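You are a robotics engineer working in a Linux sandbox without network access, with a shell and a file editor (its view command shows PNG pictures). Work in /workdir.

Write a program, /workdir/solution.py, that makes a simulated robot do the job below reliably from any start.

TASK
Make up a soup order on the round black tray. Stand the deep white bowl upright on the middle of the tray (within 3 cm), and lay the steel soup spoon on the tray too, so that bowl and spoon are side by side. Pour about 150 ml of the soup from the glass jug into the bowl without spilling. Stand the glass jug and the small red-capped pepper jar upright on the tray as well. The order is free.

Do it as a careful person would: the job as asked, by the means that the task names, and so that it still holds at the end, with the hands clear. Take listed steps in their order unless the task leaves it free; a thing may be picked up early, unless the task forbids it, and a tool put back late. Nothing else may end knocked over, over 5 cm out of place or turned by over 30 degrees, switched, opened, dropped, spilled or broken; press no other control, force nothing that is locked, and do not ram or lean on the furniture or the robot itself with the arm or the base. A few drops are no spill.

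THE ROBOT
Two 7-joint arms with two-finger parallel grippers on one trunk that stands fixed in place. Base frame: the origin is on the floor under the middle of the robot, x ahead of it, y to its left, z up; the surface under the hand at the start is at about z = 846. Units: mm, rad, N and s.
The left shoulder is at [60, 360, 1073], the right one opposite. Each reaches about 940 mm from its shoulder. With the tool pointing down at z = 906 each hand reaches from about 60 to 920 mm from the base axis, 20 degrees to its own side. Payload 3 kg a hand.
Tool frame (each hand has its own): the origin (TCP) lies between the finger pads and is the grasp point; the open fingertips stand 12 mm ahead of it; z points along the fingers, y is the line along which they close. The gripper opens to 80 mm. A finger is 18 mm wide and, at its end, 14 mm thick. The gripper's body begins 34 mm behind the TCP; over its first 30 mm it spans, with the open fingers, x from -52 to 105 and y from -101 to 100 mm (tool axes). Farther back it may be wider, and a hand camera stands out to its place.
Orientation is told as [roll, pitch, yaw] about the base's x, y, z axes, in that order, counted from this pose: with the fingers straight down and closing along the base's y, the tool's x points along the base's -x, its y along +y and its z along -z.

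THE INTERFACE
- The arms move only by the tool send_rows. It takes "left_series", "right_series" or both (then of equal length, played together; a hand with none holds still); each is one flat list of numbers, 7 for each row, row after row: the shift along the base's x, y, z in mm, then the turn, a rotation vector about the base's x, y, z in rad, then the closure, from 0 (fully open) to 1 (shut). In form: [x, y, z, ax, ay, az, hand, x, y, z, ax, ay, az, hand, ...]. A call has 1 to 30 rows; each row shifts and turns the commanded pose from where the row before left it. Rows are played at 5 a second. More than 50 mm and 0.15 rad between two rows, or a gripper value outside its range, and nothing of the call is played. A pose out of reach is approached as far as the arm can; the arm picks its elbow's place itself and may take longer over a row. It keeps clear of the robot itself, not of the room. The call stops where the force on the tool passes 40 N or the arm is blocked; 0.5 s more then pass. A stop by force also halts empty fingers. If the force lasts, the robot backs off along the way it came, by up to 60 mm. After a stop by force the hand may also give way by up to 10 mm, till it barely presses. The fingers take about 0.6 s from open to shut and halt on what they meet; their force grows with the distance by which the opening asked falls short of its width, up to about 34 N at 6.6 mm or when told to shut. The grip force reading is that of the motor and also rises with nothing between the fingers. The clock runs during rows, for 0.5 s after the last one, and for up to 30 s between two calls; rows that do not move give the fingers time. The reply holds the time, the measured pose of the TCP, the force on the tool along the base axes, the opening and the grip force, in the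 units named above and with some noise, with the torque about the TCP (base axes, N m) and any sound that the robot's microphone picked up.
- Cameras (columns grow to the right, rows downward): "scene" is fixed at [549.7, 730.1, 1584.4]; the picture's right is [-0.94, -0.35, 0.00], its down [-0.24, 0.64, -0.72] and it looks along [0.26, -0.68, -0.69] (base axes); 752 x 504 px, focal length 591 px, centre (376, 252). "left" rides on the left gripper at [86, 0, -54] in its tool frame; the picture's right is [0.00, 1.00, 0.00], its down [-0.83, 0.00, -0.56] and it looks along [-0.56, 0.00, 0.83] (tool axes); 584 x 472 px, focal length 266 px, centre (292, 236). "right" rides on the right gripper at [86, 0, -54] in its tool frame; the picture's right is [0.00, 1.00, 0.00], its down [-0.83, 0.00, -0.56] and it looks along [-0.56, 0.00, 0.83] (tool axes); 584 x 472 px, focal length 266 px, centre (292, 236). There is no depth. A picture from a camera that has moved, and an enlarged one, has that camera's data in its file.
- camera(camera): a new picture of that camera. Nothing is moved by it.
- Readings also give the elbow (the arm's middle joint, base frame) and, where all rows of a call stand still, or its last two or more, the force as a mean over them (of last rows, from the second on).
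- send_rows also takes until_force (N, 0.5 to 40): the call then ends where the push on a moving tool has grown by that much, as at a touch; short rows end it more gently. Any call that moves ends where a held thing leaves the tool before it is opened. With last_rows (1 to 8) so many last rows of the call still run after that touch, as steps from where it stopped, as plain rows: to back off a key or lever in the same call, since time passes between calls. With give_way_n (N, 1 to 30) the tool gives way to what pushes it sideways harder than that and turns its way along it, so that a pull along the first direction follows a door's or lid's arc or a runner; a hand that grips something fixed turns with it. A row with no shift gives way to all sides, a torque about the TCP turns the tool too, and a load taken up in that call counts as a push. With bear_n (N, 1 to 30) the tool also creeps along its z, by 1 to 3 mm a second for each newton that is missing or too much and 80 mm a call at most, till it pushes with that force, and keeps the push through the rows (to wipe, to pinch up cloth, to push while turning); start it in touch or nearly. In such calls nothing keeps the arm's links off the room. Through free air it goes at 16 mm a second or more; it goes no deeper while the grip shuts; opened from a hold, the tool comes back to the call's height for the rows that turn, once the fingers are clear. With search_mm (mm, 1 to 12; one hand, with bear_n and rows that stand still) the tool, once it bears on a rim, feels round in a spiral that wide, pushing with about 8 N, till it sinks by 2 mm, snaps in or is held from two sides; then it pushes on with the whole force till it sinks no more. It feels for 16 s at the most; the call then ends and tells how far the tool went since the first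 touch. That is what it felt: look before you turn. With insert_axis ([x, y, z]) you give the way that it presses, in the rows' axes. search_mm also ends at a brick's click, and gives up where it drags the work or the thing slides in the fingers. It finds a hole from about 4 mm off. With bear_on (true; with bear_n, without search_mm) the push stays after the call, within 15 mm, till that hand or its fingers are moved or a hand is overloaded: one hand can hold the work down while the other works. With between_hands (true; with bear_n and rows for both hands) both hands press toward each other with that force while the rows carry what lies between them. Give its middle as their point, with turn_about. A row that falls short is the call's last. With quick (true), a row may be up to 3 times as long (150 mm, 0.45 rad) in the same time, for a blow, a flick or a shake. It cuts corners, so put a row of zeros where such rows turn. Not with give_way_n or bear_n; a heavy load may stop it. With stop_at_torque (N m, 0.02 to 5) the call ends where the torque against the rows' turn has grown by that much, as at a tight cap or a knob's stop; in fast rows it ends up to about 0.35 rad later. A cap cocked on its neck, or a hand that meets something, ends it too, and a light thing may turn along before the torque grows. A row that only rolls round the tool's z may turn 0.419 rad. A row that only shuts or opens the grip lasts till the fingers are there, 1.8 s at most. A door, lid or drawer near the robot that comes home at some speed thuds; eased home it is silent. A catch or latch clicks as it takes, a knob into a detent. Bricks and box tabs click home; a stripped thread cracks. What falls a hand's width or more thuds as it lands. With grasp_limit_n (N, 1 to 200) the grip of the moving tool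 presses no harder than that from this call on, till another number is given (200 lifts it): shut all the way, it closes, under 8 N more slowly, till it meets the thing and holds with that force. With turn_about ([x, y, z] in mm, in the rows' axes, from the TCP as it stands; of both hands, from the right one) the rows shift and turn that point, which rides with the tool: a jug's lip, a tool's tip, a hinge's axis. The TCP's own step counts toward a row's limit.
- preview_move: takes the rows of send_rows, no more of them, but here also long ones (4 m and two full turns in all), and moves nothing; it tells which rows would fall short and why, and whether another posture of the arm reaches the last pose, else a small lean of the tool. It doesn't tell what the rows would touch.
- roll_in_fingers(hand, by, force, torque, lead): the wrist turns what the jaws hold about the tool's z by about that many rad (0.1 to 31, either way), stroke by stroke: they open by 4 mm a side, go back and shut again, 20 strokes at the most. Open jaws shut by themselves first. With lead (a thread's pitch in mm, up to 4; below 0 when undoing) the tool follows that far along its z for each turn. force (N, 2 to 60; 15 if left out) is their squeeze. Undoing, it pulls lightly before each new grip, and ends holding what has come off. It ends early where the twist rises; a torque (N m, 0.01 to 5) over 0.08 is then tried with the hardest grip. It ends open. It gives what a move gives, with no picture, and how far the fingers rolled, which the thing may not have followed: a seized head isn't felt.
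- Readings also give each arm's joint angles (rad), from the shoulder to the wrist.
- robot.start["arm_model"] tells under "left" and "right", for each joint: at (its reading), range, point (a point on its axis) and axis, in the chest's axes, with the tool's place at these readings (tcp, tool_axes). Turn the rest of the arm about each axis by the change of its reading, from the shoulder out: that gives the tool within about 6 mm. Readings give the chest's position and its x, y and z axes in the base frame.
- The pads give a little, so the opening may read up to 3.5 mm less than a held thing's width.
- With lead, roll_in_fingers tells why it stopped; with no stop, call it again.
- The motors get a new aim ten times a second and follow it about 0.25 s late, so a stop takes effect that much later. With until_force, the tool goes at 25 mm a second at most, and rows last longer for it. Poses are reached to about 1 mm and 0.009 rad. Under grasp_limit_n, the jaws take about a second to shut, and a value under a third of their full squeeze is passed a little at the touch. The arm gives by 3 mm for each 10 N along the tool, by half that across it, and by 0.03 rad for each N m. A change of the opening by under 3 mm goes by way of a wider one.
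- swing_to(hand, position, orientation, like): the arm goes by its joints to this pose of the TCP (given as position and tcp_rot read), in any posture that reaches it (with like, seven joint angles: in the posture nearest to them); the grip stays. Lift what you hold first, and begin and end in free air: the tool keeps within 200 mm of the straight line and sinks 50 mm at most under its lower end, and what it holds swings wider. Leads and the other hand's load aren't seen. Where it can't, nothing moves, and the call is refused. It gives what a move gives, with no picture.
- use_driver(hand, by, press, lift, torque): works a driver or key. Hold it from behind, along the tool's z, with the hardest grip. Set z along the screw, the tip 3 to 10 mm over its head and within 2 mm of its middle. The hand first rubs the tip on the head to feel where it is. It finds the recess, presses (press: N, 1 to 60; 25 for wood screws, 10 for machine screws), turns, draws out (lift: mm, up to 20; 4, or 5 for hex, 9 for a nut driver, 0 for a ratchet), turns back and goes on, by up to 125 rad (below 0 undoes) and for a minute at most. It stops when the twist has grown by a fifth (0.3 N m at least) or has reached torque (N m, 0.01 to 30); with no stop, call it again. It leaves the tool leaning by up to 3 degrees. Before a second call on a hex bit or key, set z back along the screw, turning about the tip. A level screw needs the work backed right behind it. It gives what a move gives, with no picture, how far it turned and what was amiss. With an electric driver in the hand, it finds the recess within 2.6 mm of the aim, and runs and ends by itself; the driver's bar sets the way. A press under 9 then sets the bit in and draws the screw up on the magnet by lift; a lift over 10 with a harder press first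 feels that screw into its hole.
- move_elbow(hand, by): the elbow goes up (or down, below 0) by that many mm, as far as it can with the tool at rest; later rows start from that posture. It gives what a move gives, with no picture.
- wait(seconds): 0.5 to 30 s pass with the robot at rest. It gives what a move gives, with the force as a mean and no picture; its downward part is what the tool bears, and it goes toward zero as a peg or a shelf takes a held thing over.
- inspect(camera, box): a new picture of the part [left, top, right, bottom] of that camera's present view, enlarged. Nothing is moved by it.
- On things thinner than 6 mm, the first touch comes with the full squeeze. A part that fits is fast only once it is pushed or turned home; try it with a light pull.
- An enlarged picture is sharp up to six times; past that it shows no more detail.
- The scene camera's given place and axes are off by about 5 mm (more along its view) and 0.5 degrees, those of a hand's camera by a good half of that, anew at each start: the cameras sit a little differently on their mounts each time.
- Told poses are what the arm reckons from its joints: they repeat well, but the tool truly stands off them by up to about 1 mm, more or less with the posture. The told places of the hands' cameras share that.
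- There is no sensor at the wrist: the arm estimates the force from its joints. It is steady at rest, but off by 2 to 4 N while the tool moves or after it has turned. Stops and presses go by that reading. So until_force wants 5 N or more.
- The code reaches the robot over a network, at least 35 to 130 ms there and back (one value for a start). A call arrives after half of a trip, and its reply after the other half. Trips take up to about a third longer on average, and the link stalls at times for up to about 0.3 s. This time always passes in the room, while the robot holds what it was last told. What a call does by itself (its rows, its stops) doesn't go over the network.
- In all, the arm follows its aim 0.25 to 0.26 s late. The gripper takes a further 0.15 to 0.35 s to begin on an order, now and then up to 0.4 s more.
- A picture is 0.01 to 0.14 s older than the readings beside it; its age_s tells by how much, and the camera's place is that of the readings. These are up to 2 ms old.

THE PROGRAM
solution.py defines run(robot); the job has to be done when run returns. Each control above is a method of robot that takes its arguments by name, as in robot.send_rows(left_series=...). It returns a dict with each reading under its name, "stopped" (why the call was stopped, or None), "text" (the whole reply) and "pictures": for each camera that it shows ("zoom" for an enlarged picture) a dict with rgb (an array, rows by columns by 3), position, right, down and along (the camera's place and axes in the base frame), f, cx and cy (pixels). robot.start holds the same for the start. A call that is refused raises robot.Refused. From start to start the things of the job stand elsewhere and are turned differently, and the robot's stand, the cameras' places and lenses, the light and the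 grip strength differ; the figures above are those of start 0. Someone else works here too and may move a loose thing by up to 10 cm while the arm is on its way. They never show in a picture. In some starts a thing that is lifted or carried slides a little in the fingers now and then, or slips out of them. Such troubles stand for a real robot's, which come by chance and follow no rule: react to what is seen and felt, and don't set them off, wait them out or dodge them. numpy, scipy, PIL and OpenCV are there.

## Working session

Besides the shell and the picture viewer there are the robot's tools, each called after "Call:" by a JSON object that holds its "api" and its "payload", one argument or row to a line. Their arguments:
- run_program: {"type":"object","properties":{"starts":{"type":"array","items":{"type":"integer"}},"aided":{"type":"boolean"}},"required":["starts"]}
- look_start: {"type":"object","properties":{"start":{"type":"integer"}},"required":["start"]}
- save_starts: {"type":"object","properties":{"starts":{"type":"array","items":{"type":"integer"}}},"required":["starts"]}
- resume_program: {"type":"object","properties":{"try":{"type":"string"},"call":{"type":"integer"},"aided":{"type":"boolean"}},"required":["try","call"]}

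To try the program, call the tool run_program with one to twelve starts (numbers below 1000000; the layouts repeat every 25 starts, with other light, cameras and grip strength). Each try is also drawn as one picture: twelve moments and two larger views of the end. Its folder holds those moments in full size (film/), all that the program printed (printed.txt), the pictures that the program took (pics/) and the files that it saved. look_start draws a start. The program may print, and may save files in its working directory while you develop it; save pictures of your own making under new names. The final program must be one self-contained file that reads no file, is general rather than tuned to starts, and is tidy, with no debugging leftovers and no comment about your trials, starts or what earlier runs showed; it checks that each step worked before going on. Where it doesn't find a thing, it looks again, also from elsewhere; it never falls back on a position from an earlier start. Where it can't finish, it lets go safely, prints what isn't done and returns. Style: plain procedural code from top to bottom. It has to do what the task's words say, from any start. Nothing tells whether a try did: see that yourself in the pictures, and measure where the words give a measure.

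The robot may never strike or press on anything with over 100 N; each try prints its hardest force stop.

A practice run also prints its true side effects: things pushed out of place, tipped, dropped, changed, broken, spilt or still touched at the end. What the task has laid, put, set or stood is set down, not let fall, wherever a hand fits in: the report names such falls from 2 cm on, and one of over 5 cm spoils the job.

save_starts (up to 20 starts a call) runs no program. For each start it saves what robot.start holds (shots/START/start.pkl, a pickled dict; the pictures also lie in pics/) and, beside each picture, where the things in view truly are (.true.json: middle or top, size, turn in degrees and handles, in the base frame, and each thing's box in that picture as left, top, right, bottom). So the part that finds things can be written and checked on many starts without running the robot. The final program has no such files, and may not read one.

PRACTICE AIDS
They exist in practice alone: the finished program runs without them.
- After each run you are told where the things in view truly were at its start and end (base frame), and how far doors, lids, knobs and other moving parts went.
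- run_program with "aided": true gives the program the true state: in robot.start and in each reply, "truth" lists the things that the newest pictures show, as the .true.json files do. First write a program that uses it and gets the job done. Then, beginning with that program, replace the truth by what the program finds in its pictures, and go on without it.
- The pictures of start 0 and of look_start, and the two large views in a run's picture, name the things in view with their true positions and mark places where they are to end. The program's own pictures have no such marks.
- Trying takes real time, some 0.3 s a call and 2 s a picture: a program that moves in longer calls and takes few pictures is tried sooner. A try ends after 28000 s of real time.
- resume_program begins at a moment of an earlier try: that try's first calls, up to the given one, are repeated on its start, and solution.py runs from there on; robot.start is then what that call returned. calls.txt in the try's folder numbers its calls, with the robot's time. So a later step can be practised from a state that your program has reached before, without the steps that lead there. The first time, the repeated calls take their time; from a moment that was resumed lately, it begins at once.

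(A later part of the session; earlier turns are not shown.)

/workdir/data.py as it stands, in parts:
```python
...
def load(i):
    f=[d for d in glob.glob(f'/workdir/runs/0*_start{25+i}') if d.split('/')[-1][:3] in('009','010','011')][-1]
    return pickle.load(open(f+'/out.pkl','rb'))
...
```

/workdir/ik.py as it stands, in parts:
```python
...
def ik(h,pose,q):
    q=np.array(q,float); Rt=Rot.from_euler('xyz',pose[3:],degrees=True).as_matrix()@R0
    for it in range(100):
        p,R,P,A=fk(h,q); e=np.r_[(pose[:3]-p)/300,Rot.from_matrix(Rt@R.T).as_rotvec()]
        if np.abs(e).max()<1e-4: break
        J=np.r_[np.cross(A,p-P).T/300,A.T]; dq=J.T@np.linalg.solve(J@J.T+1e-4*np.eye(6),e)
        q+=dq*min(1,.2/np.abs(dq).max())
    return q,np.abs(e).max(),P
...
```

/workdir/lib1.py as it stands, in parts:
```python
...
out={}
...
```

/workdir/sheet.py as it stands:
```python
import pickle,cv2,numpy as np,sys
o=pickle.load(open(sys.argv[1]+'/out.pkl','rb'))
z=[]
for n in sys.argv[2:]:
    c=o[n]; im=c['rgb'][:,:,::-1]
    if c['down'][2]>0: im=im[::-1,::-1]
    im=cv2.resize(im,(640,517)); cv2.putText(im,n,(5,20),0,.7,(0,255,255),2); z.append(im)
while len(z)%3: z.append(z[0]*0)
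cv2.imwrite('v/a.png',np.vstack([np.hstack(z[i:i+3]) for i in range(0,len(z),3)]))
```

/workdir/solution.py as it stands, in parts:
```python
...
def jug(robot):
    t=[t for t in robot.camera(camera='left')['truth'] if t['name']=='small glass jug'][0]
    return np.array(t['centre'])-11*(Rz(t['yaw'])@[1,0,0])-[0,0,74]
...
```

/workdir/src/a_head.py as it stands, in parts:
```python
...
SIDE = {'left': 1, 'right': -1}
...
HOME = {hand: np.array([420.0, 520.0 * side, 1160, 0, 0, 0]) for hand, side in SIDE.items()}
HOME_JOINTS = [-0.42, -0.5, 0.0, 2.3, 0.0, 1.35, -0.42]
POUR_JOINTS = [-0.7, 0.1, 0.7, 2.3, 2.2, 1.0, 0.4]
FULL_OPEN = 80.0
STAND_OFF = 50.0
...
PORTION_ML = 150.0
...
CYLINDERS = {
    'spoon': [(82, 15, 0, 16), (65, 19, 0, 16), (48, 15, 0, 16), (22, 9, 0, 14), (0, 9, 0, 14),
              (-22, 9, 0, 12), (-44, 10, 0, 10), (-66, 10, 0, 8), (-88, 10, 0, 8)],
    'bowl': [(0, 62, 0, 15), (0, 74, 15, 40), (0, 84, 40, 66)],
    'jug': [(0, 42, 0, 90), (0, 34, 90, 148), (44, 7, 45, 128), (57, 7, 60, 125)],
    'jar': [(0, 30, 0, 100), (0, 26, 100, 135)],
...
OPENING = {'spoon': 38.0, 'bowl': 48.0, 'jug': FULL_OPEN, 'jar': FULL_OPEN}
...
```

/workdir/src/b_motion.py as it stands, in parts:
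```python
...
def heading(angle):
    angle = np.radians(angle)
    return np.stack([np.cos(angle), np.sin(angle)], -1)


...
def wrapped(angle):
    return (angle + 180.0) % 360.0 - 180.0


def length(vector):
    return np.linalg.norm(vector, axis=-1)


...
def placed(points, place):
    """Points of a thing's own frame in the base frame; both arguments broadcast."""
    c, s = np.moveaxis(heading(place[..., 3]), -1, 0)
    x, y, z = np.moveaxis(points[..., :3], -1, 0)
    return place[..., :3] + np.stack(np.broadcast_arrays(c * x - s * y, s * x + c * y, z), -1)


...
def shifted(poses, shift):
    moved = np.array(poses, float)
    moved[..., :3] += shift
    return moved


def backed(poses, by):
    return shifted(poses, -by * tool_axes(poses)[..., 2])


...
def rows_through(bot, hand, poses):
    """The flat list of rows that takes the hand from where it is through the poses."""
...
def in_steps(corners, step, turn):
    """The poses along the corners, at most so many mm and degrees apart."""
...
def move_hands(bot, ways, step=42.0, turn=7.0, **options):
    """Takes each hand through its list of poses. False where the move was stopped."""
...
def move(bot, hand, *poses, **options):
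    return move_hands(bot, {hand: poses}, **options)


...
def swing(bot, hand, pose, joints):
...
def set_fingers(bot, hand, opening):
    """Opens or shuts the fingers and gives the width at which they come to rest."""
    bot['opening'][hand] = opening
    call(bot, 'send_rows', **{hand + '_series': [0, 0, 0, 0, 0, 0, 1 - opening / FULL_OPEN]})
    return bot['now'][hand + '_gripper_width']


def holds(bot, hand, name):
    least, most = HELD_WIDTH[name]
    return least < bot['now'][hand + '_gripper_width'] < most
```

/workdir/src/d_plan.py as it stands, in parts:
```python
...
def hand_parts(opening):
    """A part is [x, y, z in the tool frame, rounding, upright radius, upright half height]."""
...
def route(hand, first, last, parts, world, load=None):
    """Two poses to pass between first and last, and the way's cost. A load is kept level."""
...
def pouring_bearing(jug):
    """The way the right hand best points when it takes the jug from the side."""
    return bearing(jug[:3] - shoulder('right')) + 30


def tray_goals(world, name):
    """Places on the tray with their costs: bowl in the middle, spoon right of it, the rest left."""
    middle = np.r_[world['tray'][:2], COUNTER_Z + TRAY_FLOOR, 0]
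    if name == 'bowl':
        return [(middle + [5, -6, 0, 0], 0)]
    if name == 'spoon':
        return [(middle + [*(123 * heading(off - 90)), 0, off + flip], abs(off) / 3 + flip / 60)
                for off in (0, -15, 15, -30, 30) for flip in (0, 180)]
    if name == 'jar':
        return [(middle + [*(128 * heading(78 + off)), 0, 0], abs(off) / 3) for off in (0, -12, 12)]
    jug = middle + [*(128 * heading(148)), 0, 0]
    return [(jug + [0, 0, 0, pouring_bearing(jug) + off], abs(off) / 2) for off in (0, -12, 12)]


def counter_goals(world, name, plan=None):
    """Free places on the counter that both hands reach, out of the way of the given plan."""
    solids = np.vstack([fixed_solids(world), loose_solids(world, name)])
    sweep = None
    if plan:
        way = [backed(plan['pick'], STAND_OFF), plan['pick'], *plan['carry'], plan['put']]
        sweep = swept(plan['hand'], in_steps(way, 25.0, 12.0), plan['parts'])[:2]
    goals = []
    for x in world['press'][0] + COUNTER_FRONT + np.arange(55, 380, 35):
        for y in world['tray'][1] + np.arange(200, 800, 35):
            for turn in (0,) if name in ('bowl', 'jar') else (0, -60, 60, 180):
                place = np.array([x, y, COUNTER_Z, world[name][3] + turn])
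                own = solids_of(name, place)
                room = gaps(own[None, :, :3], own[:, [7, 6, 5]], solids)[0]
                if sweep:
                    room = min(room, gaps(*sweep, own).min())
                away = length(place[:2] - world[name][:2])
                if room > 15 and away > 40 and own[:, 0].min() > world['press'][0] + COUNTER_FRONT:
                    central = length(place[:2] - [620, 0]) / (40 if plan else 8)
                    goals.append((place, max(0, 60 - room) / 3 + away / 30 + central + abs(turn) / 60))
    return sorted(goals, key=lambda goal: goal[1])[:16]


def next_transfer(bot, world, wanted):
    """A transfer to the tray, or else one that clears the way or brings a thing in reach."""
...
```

```bash
cd /workdir/src && cat > e_act.py <<'E'


# ---------------------------------------------------------------- moving things

def go_home(bot, world, hand):
    parts = hand_parts(bot['opening'][hand])
    for _ in range(3):
        between, _ = route(hand, bot['aim'][hand], HOME[hand], parts, world)
        if move(bot, hand, *between, HOME[hand]):
            break
        move(bot, hand, shifted(bot['aim'][hand], [0, 0, 40]), step=10.0)
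    if np.abs(np.subtract(bot['now'][hand + '_joint angles'], HOME_JOINTS)).max() > 0.5:
        swing(bot, hand, HOME[hand], HOME_JOINTS)


def take(bot, hand, name, grasp, stand_off):
    """Goes in along the fingers and grips. Where nothing is held then, it backs out again."""
    ready = backed(grasp, stand_off)
    if move(bot, hand, ready, grasp, step=5.0, until_force=9):
        set_fingers(bot, hand, 0.0)
        if holds(bot, hand, name):
            return True
        set_fingers(bot, hand, OPENING[name])
    print(f'The grip on the {name} failed.')
    move(bot, hand, ready, step=12.0)
    return False


def set_down(bot, hand, height):
    """Lowers the load until it bears, which should be with the TCP at about that height."""
    below = bot['aim'][hand].copy()
    below[2] = height - 12
    move(bot, hand, below, step=2.4, until_force=6.5)


def let_go(bot, hand, name, stand_off):
    set_fingers(bot, hand, OPENING[name])
    move(bot, hand, backed(bot['aim'][hand], stand_off), step=10.0)


def transfer(bot, world, plan):
    name, hand = plan['name'], plan['hand']
    bot['opening'][hand] = OPENING[name]
    if not move(bot, hand, *plan['approach']):
        return
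    seen = look_closely(bot, world, hand, name)
    if seen is None or length(seen[:2] - world[name][:2]) > 12:
        print(f'The {name} is not where it was.')
        return
    turned = wrapped(seen[3] - world[name][3])
    pick = np.r_[placed(plan['pick'][:3] - world[name][:3], np.r_[seen[:3], turned]),
                 plan['pick'][3:] + [0, 0, turned]]
    if not take(bot, hand, name, pick, STAND_OFF):
        return
    carried = (move(bot, hand, shifted(pick, [0, 0, 3]), plan['carry'][0], step=8.0)
               and holds(bot, hand, name)
               and move(bot, hand, *plan['carry'][1:], step=20.0, turn=6.0))
    if holds(bot, hand, name):
        set_down(bot, hand, plan['put'][2])
    if not carried:
        print(f'The {name} did not arrive.')
    let_go(bot, hand, name, STAND_OFF)


# ---------------------------------------------------------------- pouring

NECK, LIP_RADIUS, JUG_HEIGHT = 111.0, 33.7, 148.0
SLICES = np.arange(5.25, JUG_HEIGHT, 0.5)
BORE = np.interp(SLICES, [5, 12, 49, 109, 148], [25, 36.5, 39, 27.3, 30.7])


def soup_volume(level):
    return np.interp(level, SLICES + 0.25, np.cumsum(np.pi * BORE ** 2 * 0.5)) / 1000


def tilt_that_keeps(volume):
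    """The tilt at which so many ml stay in the jug."""
    tilts = np.arange(89.5, 30, -0.5)[:, None]
    chord = np.clip((BORE[-1] - (JUG_HEIGHT - SLICES) / np.tan(np.radians(tilts))) / BORE, -1, 1)
    kept = np.sum(BORE ** 2 * (np.arccos(chord) - chord * np.sqrt(1 - chord ** 2)), 1) * 0.5 / 1000
    return np.interp(volume, kept, tilts[:, 0]) + 1.6


def side_grasp(jug, towards):
    return np.r_[jug[:2] - 2 * heading(towards), jug[2] + NECK, 90, 90, towards - 90]


def over_bowl(bowl, towards, tilt):
    """The side grip, rolled by tilt, with the jug's lip just short of the bowl's middle."""
    lip = heading(tilt) @ [LIP_RADIUS, JUG_HEIGHT - NECK]
    return np.r_[bowl[:2] - (20 + lip) * heading(towards - 90) - 2 * heading(towards),
                 bowl[2] + 181, 90, 90 + tilt, towards - 90]


def pouring_way(world, grasp, tilt):
    towards = grasp[5] + 90
    raised = shifted(grasp, [0, 0, 181 - NECK])
    return [raised, *(over_bowl(world['bowl'], towards, t) for t in (20, 40, tilt))]


def pour(bot, world, keep):
    """Takes the jug by its neck, tips it until keep ml are left, and stands it back."""
    ideal = pouring_bearing(world['jug'])
    towards = ideal + np.clip(wrapped(world['jug'][3] - ideal) / 2, -12, 12)
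    grasp = side_grasp(world['jug'], towards)
    ready, tilt = backed(grasp, 65), tilt_that_keeps(keep)
    high = shifted(ready, [0, 0, 150])
    set_fingers(bot, 'right', FULL_OPEN)
    if (swing(bot, 'right', high, POUR_JOINTS)
            and in_reach(bot, 'right', [ready, grasp, *pouring_way(world, grasp, tilt)])
            and move(bot, 'right', ready, step=25.0)):
        seen = look_closely(bot, world, 'right', 'jug')
        if seen is not None and length(seen[:2] - world['jug'][:2]) < 12:
            grasp = side_grasp(seen, towards)
            if take(bot, 'right', 'jug', grasp, 65):
                way = pouring_way(world, grasp, tilt_that_keeps(world['soup']) - 5)
                if move(bot, 'right', *way, step=12.0, turn=3.0):
                    move(bot, 'right', over_bowl(world['bowl'], towards, tilt), turn=0.35)
                    call(bot, 'wait', seconds=4)
                    move(bot, 'right', *way[::-1], shifted(grasp, [0, 0, 25]), step=12.0, turn=3.0)
                set_down(bot, 'right', grasp[2])
                let_go(bot, 'right', 'jug', 65)
        move(bot, 'right', high, step=25.0)
    swing(bot, 'right', HOME['right'], HOME_JOINTS)


# ---------------------------------------------------------------- the job

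def misplaced(world):
    """The things that are not yet where they belong on the tray."""
    wanted = []
    for name in CYLINDERS:
        if name in world:
            off = min(length(world[name][:2] - goal[:2]) for goal, _ in tray_goals(world, name))
            if off > 20:
                wanted.append(name)
    return wanted


def run(robot):
    bot = {'robot': robot, 'now': dict(robot.start), 'opening': dict.fromkeys(SIDE, FULL_OPEN),
           'aim': {hand: np.r_[robot.start[hand + '_position'],
                               np.degrees(robot.start[hand + '_tcp_rot'])] for hand in SIDE}}
    world = {}
    survey(bot, world)
    for _ in range(10):
        wanted = misplaced(world)
        plan = next_transfer(bot, world, wanted) if wanted else None
        if not plan:
            break
        transfer(bot, world, plan)
        go_home(bot, world, plan['hand'])
        survey(bot, world)
    if wanted:
        print('Not done:', wanted)
        return
    world['soup'] = read_soup(bot, world)
    pour(bot, world, world['soup'] - PORTION_ML)
    survey(bot, world)
    read_soup(bot, world)
E
cat > dev_aided.py <<'E'


# ---- dev
import pickle
np.set_printoptions(precision=1, suppress=True, linewidth=200)
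NAMES = {'round serving tray': 'tray', 'deep bowl': 'bowl', 'soup spoon': 'spoon', 'small glass jug': 'jug', 'spice jar': 'jar'}
TR = {}; OUT = {}; LOG = open('log.txt', 'w')
def tplace(k):
    t = TR[k]; p = np.array([*t['centre'][:2], 858 if t['foot_top_z'][0] > 854 else 850, t['yaw'] if k in ('spoon', 'jug') else 0.])
    if k == 'jug': p[:2] -= 11 * heading(p[3])
    return p
def feed(r):
    s = ''
    for t in r.get('truth', []):
        k = NAMES.get(t['name'])
        if k:
            if k in TR and (length(np.subtract(t['centre'], TR[k]['centre'])) > 1.5 or abs(t['tilt'] - TR[k]['tilt']) > 1): s += f" {k}{t['centre']} y{t['yaw']} t{t['tilt']} f{t['foot_top_z'][0]}"
            TR[k] = t
    return s
_call = call
def call(bot, control, **a):
    r = _call(bot, control, **a); n = bot['now']
    hs = [h for h in SIDE if h + '_series' in a or a.get('hand') == h]
    print(n['t'], control, *[f"{h[0]} {n[h+'_position']} aim{bot['aim'][h][3:]} w{n[h+'_gripper_width']} F{n[h+'_force']} q{np.round(n[h+'_joint angles'],1)}" for h in hs], (r['stopped'] or '')[:110], [l for l in r['text'].split('\n') if 'sound' in l or 'heard' in l], feed(r), file=LOG, flush=True)
    return r
def shot(bot, hand, tag, P=None, rad=95):
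    r = call(bot, 'camera', camera=hand); c = dict(r['pictures'][hand], truth={k: dict(t) for k, t in TR.items()}, hand=hand, tcp=bot['now'][hand + '_position'], rot=bot['now'][hand + '_tcp_rot'], width=bot['now'][hand + '_gripper_width'])
    OUT[f'{len(OUT):02d}{tag}'] = c
    if P is not None:
        d = P - c['position']; z = d @ c['along']; u = c['cx'] + c['f'] * (d @ c['right']) / z; v = c['cy'] + c['f'] * (d @ c['down']) / z; q = rad * c['f'] / z
        r = call(bot, 'inspect', camera=hand, box=[int(max(0, u - q)), int(max(0, v - q)), int(min(584, u + q)), int(min(472, v + q))])
        OUT[f'{len(OUT):02d}{tag}z'] = dict(c, **r['pictures']['zoom'])
def survey(bot, world):
    if not TR: feed(bot['robot'].start)
    T = tplace('tray'); bot['opening'] = dict.fromkeys(SIDE, FULL_OPEN)
    for dy in (0, 200):
        move_hands(bot, {'right': [np.array([T[0] - 40, min(T[1] + dy, 60), 1160, 0, 0, 0])], 'left': [np.array([T[0] - 40, max(T[1] + 400 + dy, -60), 1160, 0, 0, 0])]})
        for h in SIDE: shot(bot, h, 's')
    move_hands(bot, {h: [HOME[h]] for h in SIDE})
    for k in TR: world[k] = tplace(k)
    world.setdefault('press', world['tray'] + [166, 655, 0, 0])
def look_closely(bot, world, hand, name):
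    shot(bot, hand, name); return tplace(name)
def read_soup(bot, world):
    J = world['jug']
    move(bot, 'left', np.array([J[0] - 20, J[1] + 170, 1130, 0, -40, -80]), np.array([J[0] - 20, J[1] + 130, 1000, 0, -35, -80]))
    shot(bot, 'left', 'level', J[:3] + [0, 0, 45], 65)
    go_home(bot, world, 'left')
    return 258.
_transfer = transfer
def transfer(bot, world, plan):
    print('PLAN', plan['name'], plan['hand'], int(plan['cost']), plan['pick'], plan['goal'], file=LOG)
    _transfer(bot, world, plan)
    shot(bot, plan['hand'], 'after'); t = TR[plan['name']]
    print(plan['name'], plan['hand'][0], 'err', (tplace(plan['name']) - plan['goal'])[[0, 1, 3]], 'tilt', t['tilt'])
_set_down = set_down
def set_down(bot, hand, height):
    shot(bot, hand, 'held'); _set_down(bot, hand, height)
_in_reach = in_reach
def in_reach(bot, hand, corners):
    ok = _in_reach(bot, hand, corners)
    if not ok:
        poses = in_steps([bot['aim'][hand], *corners], 400.0, 100.0)
        try: txt = bot['robot'].preview_move(**{hand + '_series': rows_through(bot, hand, poses)})['text']
        except Exception as e: txt = str(e)
        print('NOREACH', hand, poses.astype(int).tolist(), txt[:400], file=LOG)
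    return ok
_run = run
def run(robot):
    try: _run(robot)
    finally: pickle.dump(OUT, open('out.pkl', 'wb'))
E
cd .. && python - <<'E'
from ik import *
np.set_printoptions(precision=2,suppress=True)
print(ik('left',np.array([420,520,1160,0,0,0.]),[-.42,-.5,0,2.3,0,1.35,-.42])[0],ik('right',np.array([420,-520,1160,0,0,0.]),[-.42,-.5,0,2.3,0,1.35,-.42])[0])
E
cat src/a_head.py src/b_motion.py src/d_plan.py src/e_act.py src/dev_aided.py > solution.py; python -c "import solution"
```

```text
[-0.42 -0.52  0.    2.36  0.    1.31 -0.42] [-0.42 -0.52  0.    2.36  0.    1.31 -0.42]
```

Call:
{"api": "run_program", "payload": {
  "starts": [50,51,71],
  "aided": true
}}

```text
start 50: the program ran to its end; ended at 252 s after 123 calls; force stops 0; side effects: none; picture: runs/012_start50/film.png
truly, at the start (base frame, mm): deep bowl middle [855.0, 104.0, 883.0], turned -90.0 degrees; round serving tray middle [670.0, -155.0, 859.0], turned -90.0 degrees; soup spoon middle [633.0, 184.0, 858.0], turned 40.0 degrees; small glass jug middle [608.0, 338.0, 924.0], turned -112.0 degrees; spice jar middle [977.0, 251.0, 917.0], turned -20.0 degrees; oblong plate middle [971.0, -150.0, 1053.0], turned -89.0 degrees; oblong plate middle [973.0, -147.0, 1042.0], turned -89.0 degrees; oblong plate middle [973.0, -150.0, 1032.0], turned -89.0 degrees; oblong plate middle [973.0, -147.0, 1021.0], turned -91.0 degrees
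truly, at the end (base frame, mm): deep bowl middle [669.0, -161.0, 891.0], turned -97.0 degrees; round serving tray middle [670.0, -155.0, 859.0], turned -90.0 degrees; soup spoon middle [671.0, -279.0, 866.0], turned 0.0 degrees; small glass jug middle [567.0, -79.0, 932.0], turned 59.0 degrees; spice jar middle [696.0, -31.0, 925.0], turned -95.0 degrees; dishwasher power button middle [519.0, -746.0, 818.0], slid to -0.0 (shut 0.0, open 4.0); dishwasher start button middle [519.0, -786.0, 818.0], slid to -0.0 (shut 0.0, open 4.0)
truly, parts that move: sandwich press plate turns from 0 (shut) to 100 (open) degrees: -0 at the start, -0 to -0 on the way, -0 at the end; sandwich press switch turns from -7 (shut) to 7 (open) degrees: -7 at the start, -7 to -7 on the way, -7 at the end; dishwasher power button slides from 0 (shut) to 4 (open) mm: -0 at the start, -0 to -0 on the way, -0 at the end; dishwasher start button slides from 0 (shut) to 4 (open) mm: -0 at the start, -0 to -0 on the way, -0 at the end; fridge counter right door turns from 0 (shut) to 105 (open) degrees: 0 at the start, 0 to 0 on the way, 0 at the end; fridge counter cutlery drawer slides from 0 (shut) to 344 (open) mm: 0 at the start, 0 to 0 on the way, 0 at the end; fridge counter power button slides from 0 (shut) to 4 (open) mm: -0 at the start, -0 to -0 on the way, -0 at the end
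spoon r err [ 1. -1.  0.] tilt 0
bowl l err [-6.  0.  0.] tilt 0
jug l err [-0.1 -0.3  0.5] tilt 0
jar l err [-0.6 -1.2  0. ] tilt 0

start 51: the program ran to its end; ended at 275 s after 139 calls; force stops 0; side effects: none; picture: runs/012_start51/film.png
truly, at the start (base frame, mm): deep bowl middle [855.0, 4.0, 883.0], turned -90.0 degrees; round serving tray middle [670.0, -255.0, 859.0], turned -90.0 degrees; soup spoon middle [709.0, 85.0, 858.0], turned -91.0 degrees; small glass jug middle [625.0, 102.0, 924.0], turned -100.0 degrees; spice jar middle [877.0, 139.0, 917.0], turned -78.0 degrees; side plate middle [971.0, 301.0, 1388.0], turned -90.0 degrees; side plate middle [969.0, 299.0, 1397.0], turned -90.0 degrees; side plate middle [970.0, 299.0, 1406.0], turned -90.0 degrees; side plate middle [969.0, 300.0, 1415.0], turned -91.0 degrees; sandwich press switch middle [699.0, 290.0, 878.0], turned to -7.0 degrees (shut -7.0, open 7.0); side plate middle [970.0, 301.0, 1424.0], turned -90.0 degrees; side plate middle [969.0, 299.0, 1433.0], turned -90.0 degrees; side plate middle [969.0, 300.0, 1442.0], turned -90.0 degrees; sandwich press plate middle [813.0, 400.0, 943.0], turned to -0.0 degrees (shut 0.0, open 100.0); stove kettle middle [965.0, 15.0, 1490.0], turned 10.0 degrees
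truly, at the end (base frame, mm): deep bowl middle [674.0, -255.0, 891.0], turned 8.0 degrees; round serving tray middle [670.0, -255.0, 859.0], turned -90.0 degrees; soup spoon middle [669.0, -378.0, 866.0], turned -1.0 degrees; small glass jug middle [567.0, -184.0, 932.0], turned 44.0 degrees; spice jar middle [696.0, -130.0, 925.0], turned -93.0 degrees
truly, parts that move: sandwich press switch turns from -7 (shut) to 7 (open) degrees: -7 at the start, -7 to -7 on the way, -7 at the end; sandwich press plate turns from 0 (shut) to 100 (open) degrees: -0 at the start, -0 to -0 on the way, -0 at the end; fridge counter cutlery drawer slides from 0 (shut) to 344 (open) mm: 0 at the start, 0 to 0 on the way, 0 at the end; fridge counter defrost button slides from 0 (shut) to 4 (open) mm: -0 at the start, -0 to -0 on the way, -0 at the end; fridge counter power button slides from 0 (shut) to 4 (open) mm: -0 at the start, -0 to -0 on the way, -0 at the end; toaster browning dial turns from 0 (shut) to 250 (open) degrees: 100 at the start, 100 to 100 on the way, 100 at the end
jug l err [-0.7 -1.1 -0. ] tilt 0
spoon r err [-1.  0. -1.] tilt 0
The bowl is not where it was.
bowl r err [257. 284.   0.] tilt 0
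bowl r err [-1.  6.  0.] tilt 0
jar l err [-0.6 -0.2  0. ] tilt 0

start 71: the program ran to its end; ended at 378 s after 226 calls; force stops 0; side effects: none; picture: runs/012_start71/film.png
truly, at the start (base frame, mm): deep bowl middle [805.0, -246.0, 883.0], turned -90.0 degrees; round serving tray middle [620.0, -505.0, 859.0], turned -90.0 degrees; soup spoon middle [584.0, -228.0, 858.0], turned 172.0 degrees; small glass jug middle [547.0, -48.0, 924.0], turned -108.0 degrees; spice jar middle [956.0, -162.0, 917.0], turned 130.0 degrees; sandwich press switch middle [649.0, 40.0, 878.0], turned to -7.0 degrees (shut -7.0, open 7.0); sandwich press plate middle [763.0, 150.0, 943.0], turned to -0.0 degrees (shut 0.0, open 100.0)
truly, at the end (base frame, mm): deep bowl middle [616.0, -510.0, 891.0], turned -97.0 degrees; round serving tray middle [620.0, -505.0, 859.0], turned -90.0 degrees; soup spoon middle [620.0, -628.0, 866.0], turned -180.0 degrees; small glass jug middle [547.0, -48.0, 924.0], turned -108.0 degrees; spice jar middle [555.0, -200.0, 917.0], turned 87.0 degrees; toaster browning dial middle [622.0, 520.0, 888.0], turned to 100.0 degrees (shut 0.0, open 250.0); toaster lever middle [745.0, 550.0, 973.0], slid to -0.0 (shut 0.0, open 76.0); microwave time dial middle [593.0, 831.0, 1007.0], turned to 0.0 degrees (shut 0.0, open 330.0); toaster middle [762.0, 550.0, 945.0], turned -90.0 degrees
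truly, parts that move: sandwich press switch turns from -7 (shut) to 7 (open) degrees: -7 at the start, -7 to -7 on the way, -7 at the end; sandwich press plate turns from 0 (shut) to 100 (open) degrees: -0 at the start, -0 to -0 on the way, -0 at the end; wall power strip switch turns from -12 (shut) to 12 (open) degrees: 12 at the start, 12 to 12 on the way, 12 at the end; fridge counter cutlery drawer slides from 0 (shut) to 344 (open) mm: 0 at the start, 0 to 0 on the way, 0 at the end; fridge counter defrost button slides from 0 (shut) to 4 (open) mm: -0 at the start, -0 to -0 on the way, -0 at the end; fridge counter power button slides from 0 (shut) to 4 (open) mm: -0 at the start, -0 to -0 on the way, -0 at the end; toaster browning dial turns from 0 (shut) to 250 (open) degrees: 100 at the start, 100 to 100 on the way, 100 at the end; toaster lever slides from 0 (shut) to 76 (open) mm: -0 at the start, -0 to -0 on the way, -0 at the end
spoon r err [   0.    0. -360.] tilt 0
bowl r err [-9.  1.  0.] tilt 0
jar r err [-1.6  1.8  0. ] tilt 0
jar r err [1. 1. 0.] tilt 0
jar r err [-1.6 -1.2  0. ] tilt 0
jar r err [1. 1. 0.] tilt 0
jar r err [0.4 0.8 0. ] tilt 0
jar r err [1. 1. 0.] tilt 0
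jar r err [-0.6 -0.2  0. ] tilt 0
jar r err [0. 0. 0.] tilt 0
Not done: ['jug']
```

View /workdir/runs/012_start50/film.png

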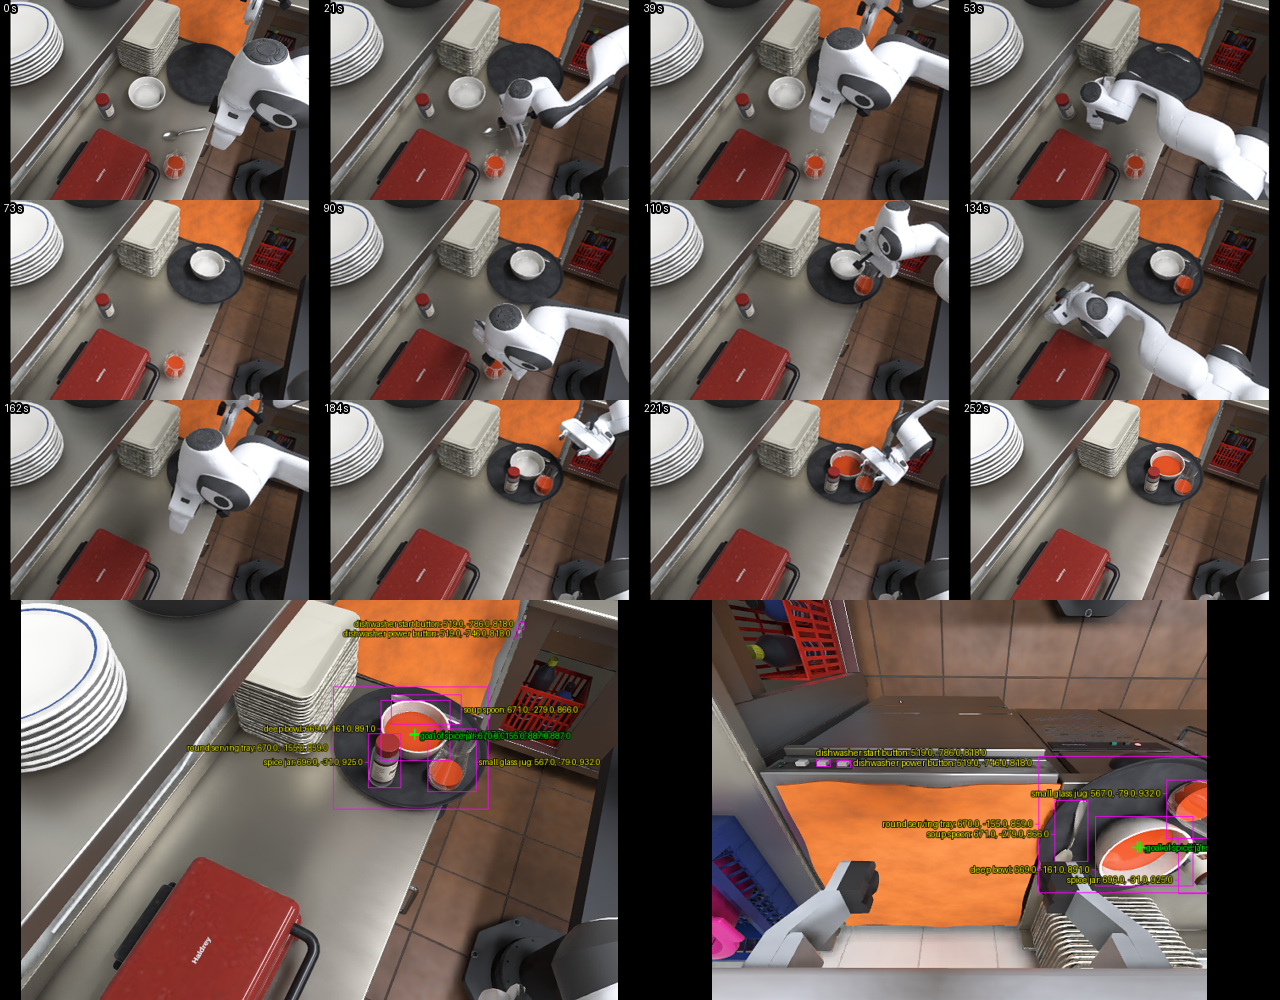

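```bash
cd /workdir; grep NOREACH runs/012_start71/log.txt | head -3 | cut -c1-900; grep -c NOREACH runs/012*/log.txt; grep -A8 "PLAN bowl" runs/012_start51/log.txt | cut -c1-260
```

```text
runs/012_start50/log.txt:0
runs/012_start51/log.txt:0
runs/012_start71/log.txt:0
PLAN bowl right 18 [819.5 -57.5 898.   20.    0.  -30. ] [ 675. -261.  858.    0.]
95.2 send_rows r [811.1, -71.9, 944.6] aim[0. 0. 0.] w48.0 F[-2.2, 1.0, 1.5] q[-0.   0.9  0.6  1.2 -0.3  0.8  0.9]  []  bowl[902.0, 16.0, 883.0] y-92.0 t0 f850.0
95.2 camera  []  bowl[915.0, 19.0, 883.0] y-93.0 t0 f850.0
95.2 camera  []  bowl[932.0, 23.0, 883.0] y-94.0 t0 f850.0
99.3 send_rows r [420.3, -519.6, 1159.7] aim[ 20.   0. -30.] w48.0 F[-2.0, 1.0, -1.0] q[-0.9 -0.6  0.4  2.4  0.2  1.3 -0.6]  [] 
102.2 send_rows l [629.7, 144.5, 1160.7] aim[0. 0. 0.] w79.9 F[-3.0, -0.9, 0.0] q[-0.3  0.2  0.7  1.6 -0.1  1.4  0.4] r [629.1, -256.0, 1160.8] aim[0. 0. 0.] w79.9 F[-2.5, 1.1, 0.7] q[-0.7  0.1  0.9  1.8 -0.1  1.3  0.2]  [] 
102.2 camera  [] 
102.2 camera  [] 
104.7 send_rows l [630.0, 343.9, 1160.0] aim[0. 0. 0.] w79.9 F[-1.7, -0.7, 0.0] q[-0.5  0.   0.5  1.8 -0.   1.3  0. ] r [630.8, -56.3, 1160.6] aim[0. 0. 0.] w79.9 F[-2.3, 0.7, -0.1] q[-0.3  0.4  1.   1.5 -0.4  1.4  0.7]  [] 
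--
PLAN bowl right 46 [878.6 -23.7 898.   30.  -20.  -60. ] [ 675. -261.  858.    0.]
114.7 send_rows r [849.3, -21.9, 938.4] aim[0. 0. 0.] w48.0 F[-2.9, -0.2, -1.5] q[ 0.3  1.   0.2  1.1 -0.7  0.6  1.8]  [] 
114.7 camera  [] 
118.6 send_rows r [877.8, -24.8, 897.6] aim[ 30. -20. -60.] w48.0 F[-1.5, 0.2, 0.2] q[ 0.3  1.2  0.2  0.9 -0.7  0.6  1.8]  [] 
120.0 send_rows r [877.1, -25.4, 898.6] aim[ 30. -20. -60.] w9.7 F[-1.7, 1.6, 2.0] q[ 0.3  1.2  0.2  0.9 -0.7  0.6  1.8]  []  bowl[933.0, 22.0, 884.0] y-95.0 t1 f849.0
122.0 send_rows r [864.8, -37.5, 941.0] aim[ 30. -20. -60.] w9.7 F[-1.0, 1.2, -3.7] q[ 0.3  1.   0.2  1.1 -0.7  0.6  1.8]  []  bowl[921.0, 10.0, 926.0] y-95.0 t1 f892.0
126.4 send_rows r [765.2, -195.0, 942.8] aim[ 30. -20. -60.] w9.2 F[0.8, 0.7, -3.7] q[-0.8  1.   1.1  1.7 -0.6  0.6  0.2]  []  bowl[747.0, -123.0, 931.0] y-31.0 t3 f892.0
130.8 send_rows r [733.7, -301.1, 941.5] aim[ 30. -20.   5.] w9.1 F[0.7, -0.1, -3.7] q[-0.9  1.2  1.3  1.5 -0.5  1.2 -0.6]  []  bowl[674.0, -257.0, 931.0] y8.0 t4 f890.0
130.8 camera  [] 
```

```bash
cd /workdir; grep -v " camera" runs/012_start50/log.txt | tail -24 | cut -c1-250 | sed 's/stopped in row/STOP/' | head -19; python -c "
import pickle;print(list(pickle.load(open('runs/012_start50/out.pkl','rb'))))"
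```

```text
173.2 inspect  [] 
178.4 send_rows l [420.1, 518.7, 1160.2] aim[  0. -35. -80.] w79.9 F[-1.7, -5.0, 0.9] q[-0.4 -0.5  0.   2.4  0.   1.3 -0.4]  [] 
180.0 send_rows r [419.8, -520.3, 1159.7] aim[0. 0. 0.] w79.5 F[1.8, -0.9, -0.2] q[ 0.  -0.6 -0.4  2.4 -0.2  1.3 -0.2]  [] 
183.9 swing_to r [527.0, -144.4, 1118.8] aim[0. 0. 0.] w79.5 F[3.3, -1.5, 1.5] q[-0.2 -0.3  0.4  2.6  2.2  1.2  0.7]  [] 
185.9 send_rows r [526.0, -145.4, 969.2] aim[ 90.   90.  -31.2] w79.5 F[3.1, -2.2, 1.1] q[-0.3  0.1  0.4  2.6  2.2  1.3  0.3]  [] 
189.5 send_rows r [560.6, -88.2, 968.5] aim[ 90.   90.  -31.2] w79.5 F[-1.3, -0.6, 1.2] q[-0.2  0.2  0.5  2.5  2.3  1.2  0.2]  [] 
191.2 send_rows r [560.5, -88.4, 968.6] aim[ 90.   90.  -31.2] w62.7 F[0.0, 0.0, 0.5] q[-0.2  0.2  0.5  2.5  2.3  1.2  0.2]  [] 
197.6 send_rows r [609.3, -127.6, 1039.8] aim[ 90.   90.  -31.2] w62.7 F[-0.8, 1.1, -4.1] q[-0.2  0.1  0.4  2.4  2.2  1.1  1.6]  []  jug[587.0, -101.0, 1024.0] y59.0 t64 f953.0
203.1 send_rows r [611.7, -129.0, 1039.0] aim[ 90.  154.  -31.2] w62.4 F[0.2, 1.3, -3.5] q[-0.2  0.1  0.4  2.4  2.2  1.1  1.7]  []  jug[588.0, -101.0, 1028.0] y58.0 t73 f966.0
208.5 send_rows r [615.9, -131.6, 1038.4] aim[ 90.  162.7 -31.2] w62.4 F[-1.3, 1.8, -3.1] q[-0.3  0.2  0.4  2.4  2.2  1.1  1.9]  []  jug[591.0, -103.0, 1033.0] y59.0 t82 f981.0
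213.1 wait  [] 
217.0 send_rows r [609.4, -127.5, 1039.2] aim[ 90.  171.  -31.2] w62.4 F[-0.5, 0.4, -2.7] q[-0.2  0.1  0.4  2.4  2.2  1.1  1.1]  []  jug[598.0, -106.0, 1009.0] y59.0 t34 f924.0
220.8 send_rows r [560.4, -88.9, 994.1] aim[ 90.  124.3 -31.2] w62.4 F[-0.7, 0.8, -3.2] q[-0.2  0.2  0.5  2.5  2.3  1.2  0.3]  []  jug[566.0, -79.0, 958.0] y59.0 t0 f883.0
224.1 send_rows r [560.6, -89.3, 969.0] aim[ 90.   90.  -31.2] w62.4 F[0.7, -0.5, -4.1] q[-0.2  0.2  0.5  2.5  2.3  1.2  0.2] STOP 13 (right hand): the force on the tool changed by as much as was asked; the commanded pose now  []  jug[567.0
225.2 send_rows r [560.7, -89.3, 968.9] aim[ 90.   90.  -31.2] w79.9 F[-0.1, -0.7, 0.2] q[-0.2  0.2  0.5  2.5  2.3  1.2  0.2]  [] 
227.2 send_rows r [526.5, -145.3, 969.0] aim[ 90.   90.  -31.2] w79.9 F[0.4, -0.5, -1.2] q[-0.3  0.1  0.4  2.6  2.2  1.3  0.3]  [] 
229.1 send_rows r [526.9, -144.1, 1119.5] aim[ 90.   90.  -31.2] w79.9 F[0.5, -0.7, -1.4] q[-0.2 -0.3  0.4  2.6  2.2  1.2  0.7]  [] 
232.8 swing_to r [420.7, -520.7, 1159.8] aim[ 90.   90.  -31.2] w79.9 F[-2.0, 1.7, -1.7] q[-0.5 -0.5  0.   2.4  0.   1.3 -0.4]  [] 
235.7 send_rows l [629.5, 245.0, 1160.0] aim[0. 0. 0.] w79.9 F[-0.9, -5.2, 2.8] q[-0.2  0.1  0.4  1.8 -0.   1.3  0.2] r [629.7, -153.7, 1160.1] aim[0. 0. 0.] w79.9 F[-1.1, 1.9, -2.1] q[-0.1  0.2  0.5  1.7 -0.1  1.3  0.4]  [] 
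['00s', '01s', '02s', '03s', '04spoon', '05held', '06after', '07s', '08s', '09s', '10s', '11bowl', '12held', '13after', '14s', '15s', '16s', '17s', '18jug', '19held', '20after', '21s', '22s', '23s', '24s', '25jar', '26held', '27after', '28s', '29s', '30s', '31s', '32level', '33levelz', '34jug', '35held', '36s', '37s', '38s', '39s', '40level', '41levelz']
```

```bash
cd /workdir; python sheet.py runs/012_start50 04spoon 05held 11bowl 12held 18jug 25jar 33levelz 34jug 41levelz
```

```text
(no output)
```

View /workdir/v/a.png

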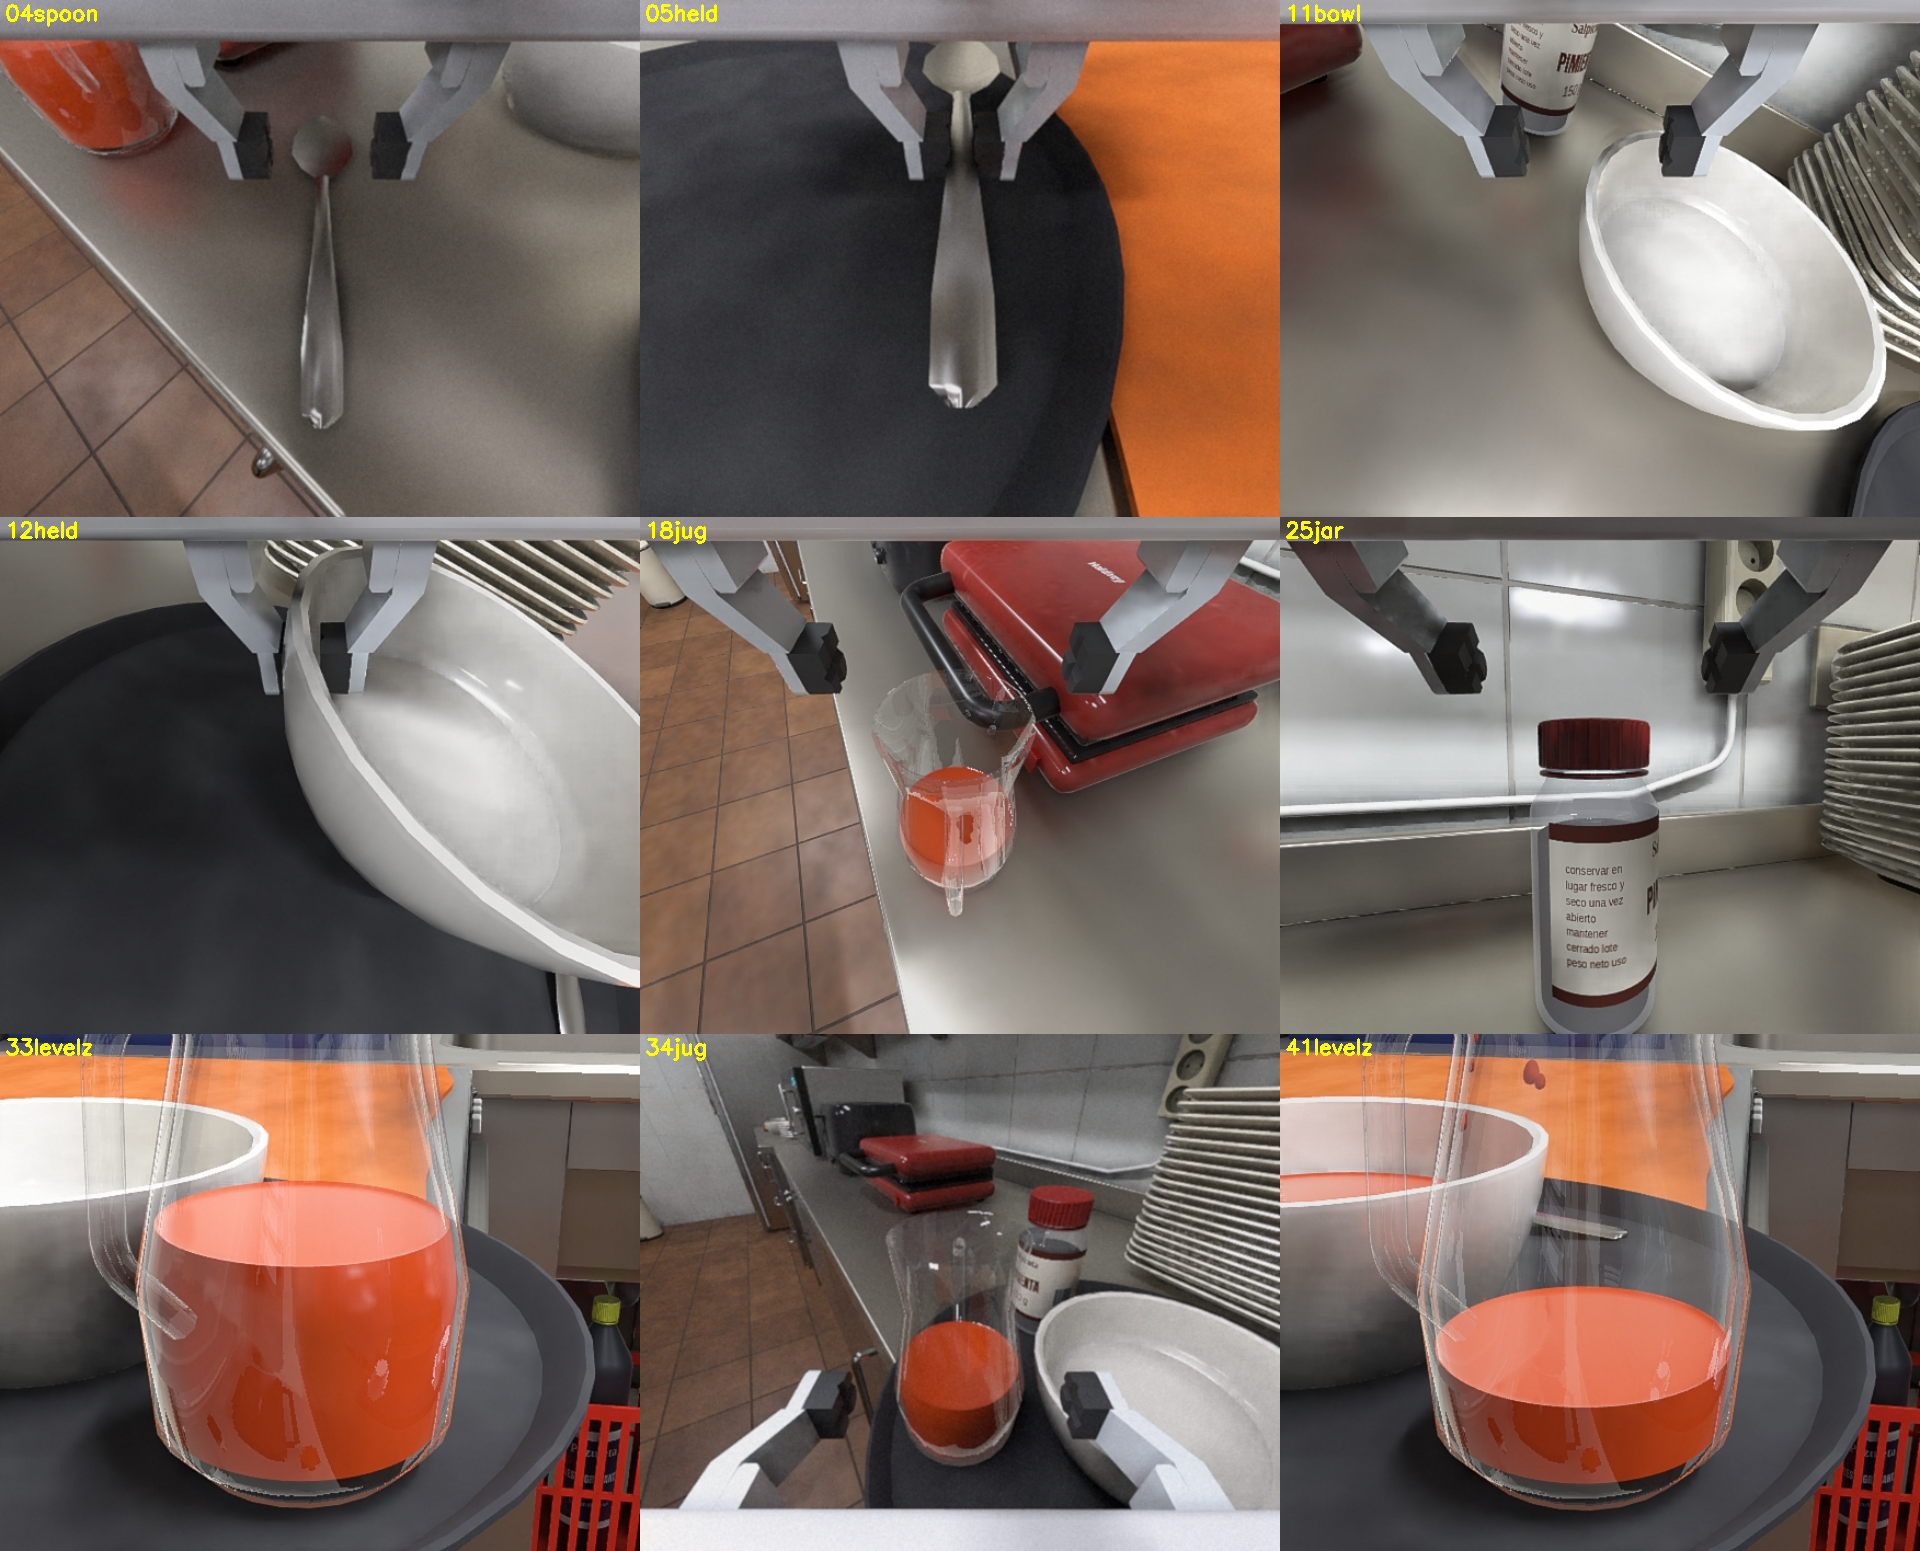

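```bash
cd /workdir; grep -A11 "PLAN bowl" runs/012_start50/log.txt | sed 's/aim.*w\([0-9]\)/w\1/; s/q\[[^]]*\]//; s/stopped in row.*now/STOP/' | cut -c1-200
python - <<'E'
s=open('src/d_plan.py').read()
s=s.replace("middle + [5, -6, 0, 0]","middle + [8, -6, 0, 0]")
s=s.replace('''    jug = middle + [*(128 * heading(148)), 0, 0]
    return [(jug + [0, 0, 0, pouring_bearing(jug) + off], abs(off) / 2) for off in (0, -12, 12)]
''','''    goals = []
    for radius, angle in ((128, 148), (135, 148), (135, 138)):
        jug = middle + [*(radius * heading(angle)), 0, 0]
        goals += [(jug + [0, 0, 0, pouring_bearing(jug) + off],
                   abs(off) / 2 + 1.5 * (radius - 128) + (148 - angle) / 2) for off in (0, -12, 12)]
    return goals
''')
open('src/d_plan.py','w').write(s)
s=open('src/dev_aided.py').read()
s=s.replace('''    move_hands(bot, {h: [HOME[h]] for h in SIDE})
''','''    J = tplace('jug')
    if J[2] > 855 and 'jz' not in bot:
        bot['jz'] = 1
        move(bot, 'left', HOME['left'])
        for dy in (120, 0, -120):
            move(bot, 'right', np.array([J[0] + 40, J[1] + dy, 1100, 0, 10, 0])); shot(bot, 'right', 'j', J[:3] + [0, 0, 74])
    move_hands(bot, {h: [HOME[h]] for h in SIDE})
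''')
s=s.replace("    shot(bot, hand, name); return tplace(name)","    shot(bot, hand, name); call(bot, 'camera', camera=hand); return tplace(name)")
s=s.replace("""    print(plan['name'], plan['hand'][0], 'err', (tplace(plan['name']) - plan['goal'])[[0, 1, 3]], 'tilt', t['tilt'])""","""    print('RESULT', plan['name'], plan['hand'][0], 'err', (tplace(plan['name']) - plan['goal'])[[0, 1, 3]], 'tilt', t['tilt'], file=LOG)""")
open('src/dev_aided.py','w').write(s)
E
cat src/a_head.py src/b_motion.py src/d_plan.py src/e_act.py src/dev_aided.py > solution.py; python -c "import solution"
```

```text
PLAN bowl left 5 [836.6 172.6 898.  -20.    0.   15. ] [ 675. -161.  858.    0.]
49.8 send_rows l [831.1, 189.0, 944.5] w47.9 F[-0.5, -0.2, -0.3]   [] 
49.8 camera  [] 
52.8 send_rows l [837.7, 172.8, 898.4] w47.9 F[1.2, 0.3, -0.6]   [] 
54.2 send_rows l [837.4, 172.8, 899.1] w4.3 F[2.0, -1.9, 2.2]   []  bowl[849.0, 103.0, 884.0] y-96.0 t1 f849.0
56.9 send_rows l [836.7, 185.8, 940.9] w4.3 F[0.9, -0.1, -5.6]   []  bowl[847.0, 117.0, 924.0] y-97.0 t3 f885.0
61.3 send_rows l [655.7, -92.5, 941.6] w4.3 F[0.4, -0.8, -4.4]   []  bowl[666.0, -162.0, 925.0] y-97.0 t2 f887.0
61.3 camera  [] 
65.4 send_rows l [657.5, -92.7, 908.5] w4.3 F[-0.6, 0.1, -3.3]  STOP l []  bowl[668.0, -162.0, 892.0] y-97.0 t2 f856.0
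67.2 send_rows l [657.0, -93.0, 908.3] w48.5 F[-0.5, 2.2, 0.2]   []  bowl[669.0, -161.0, 891.0] y-97.0 t0 f858.0
69.0 send_rows l [653.6, -75.7, 955.6] w48.5 F[0.4, 0.8, -0.9]   [] 
69.0 camera  [] 
```

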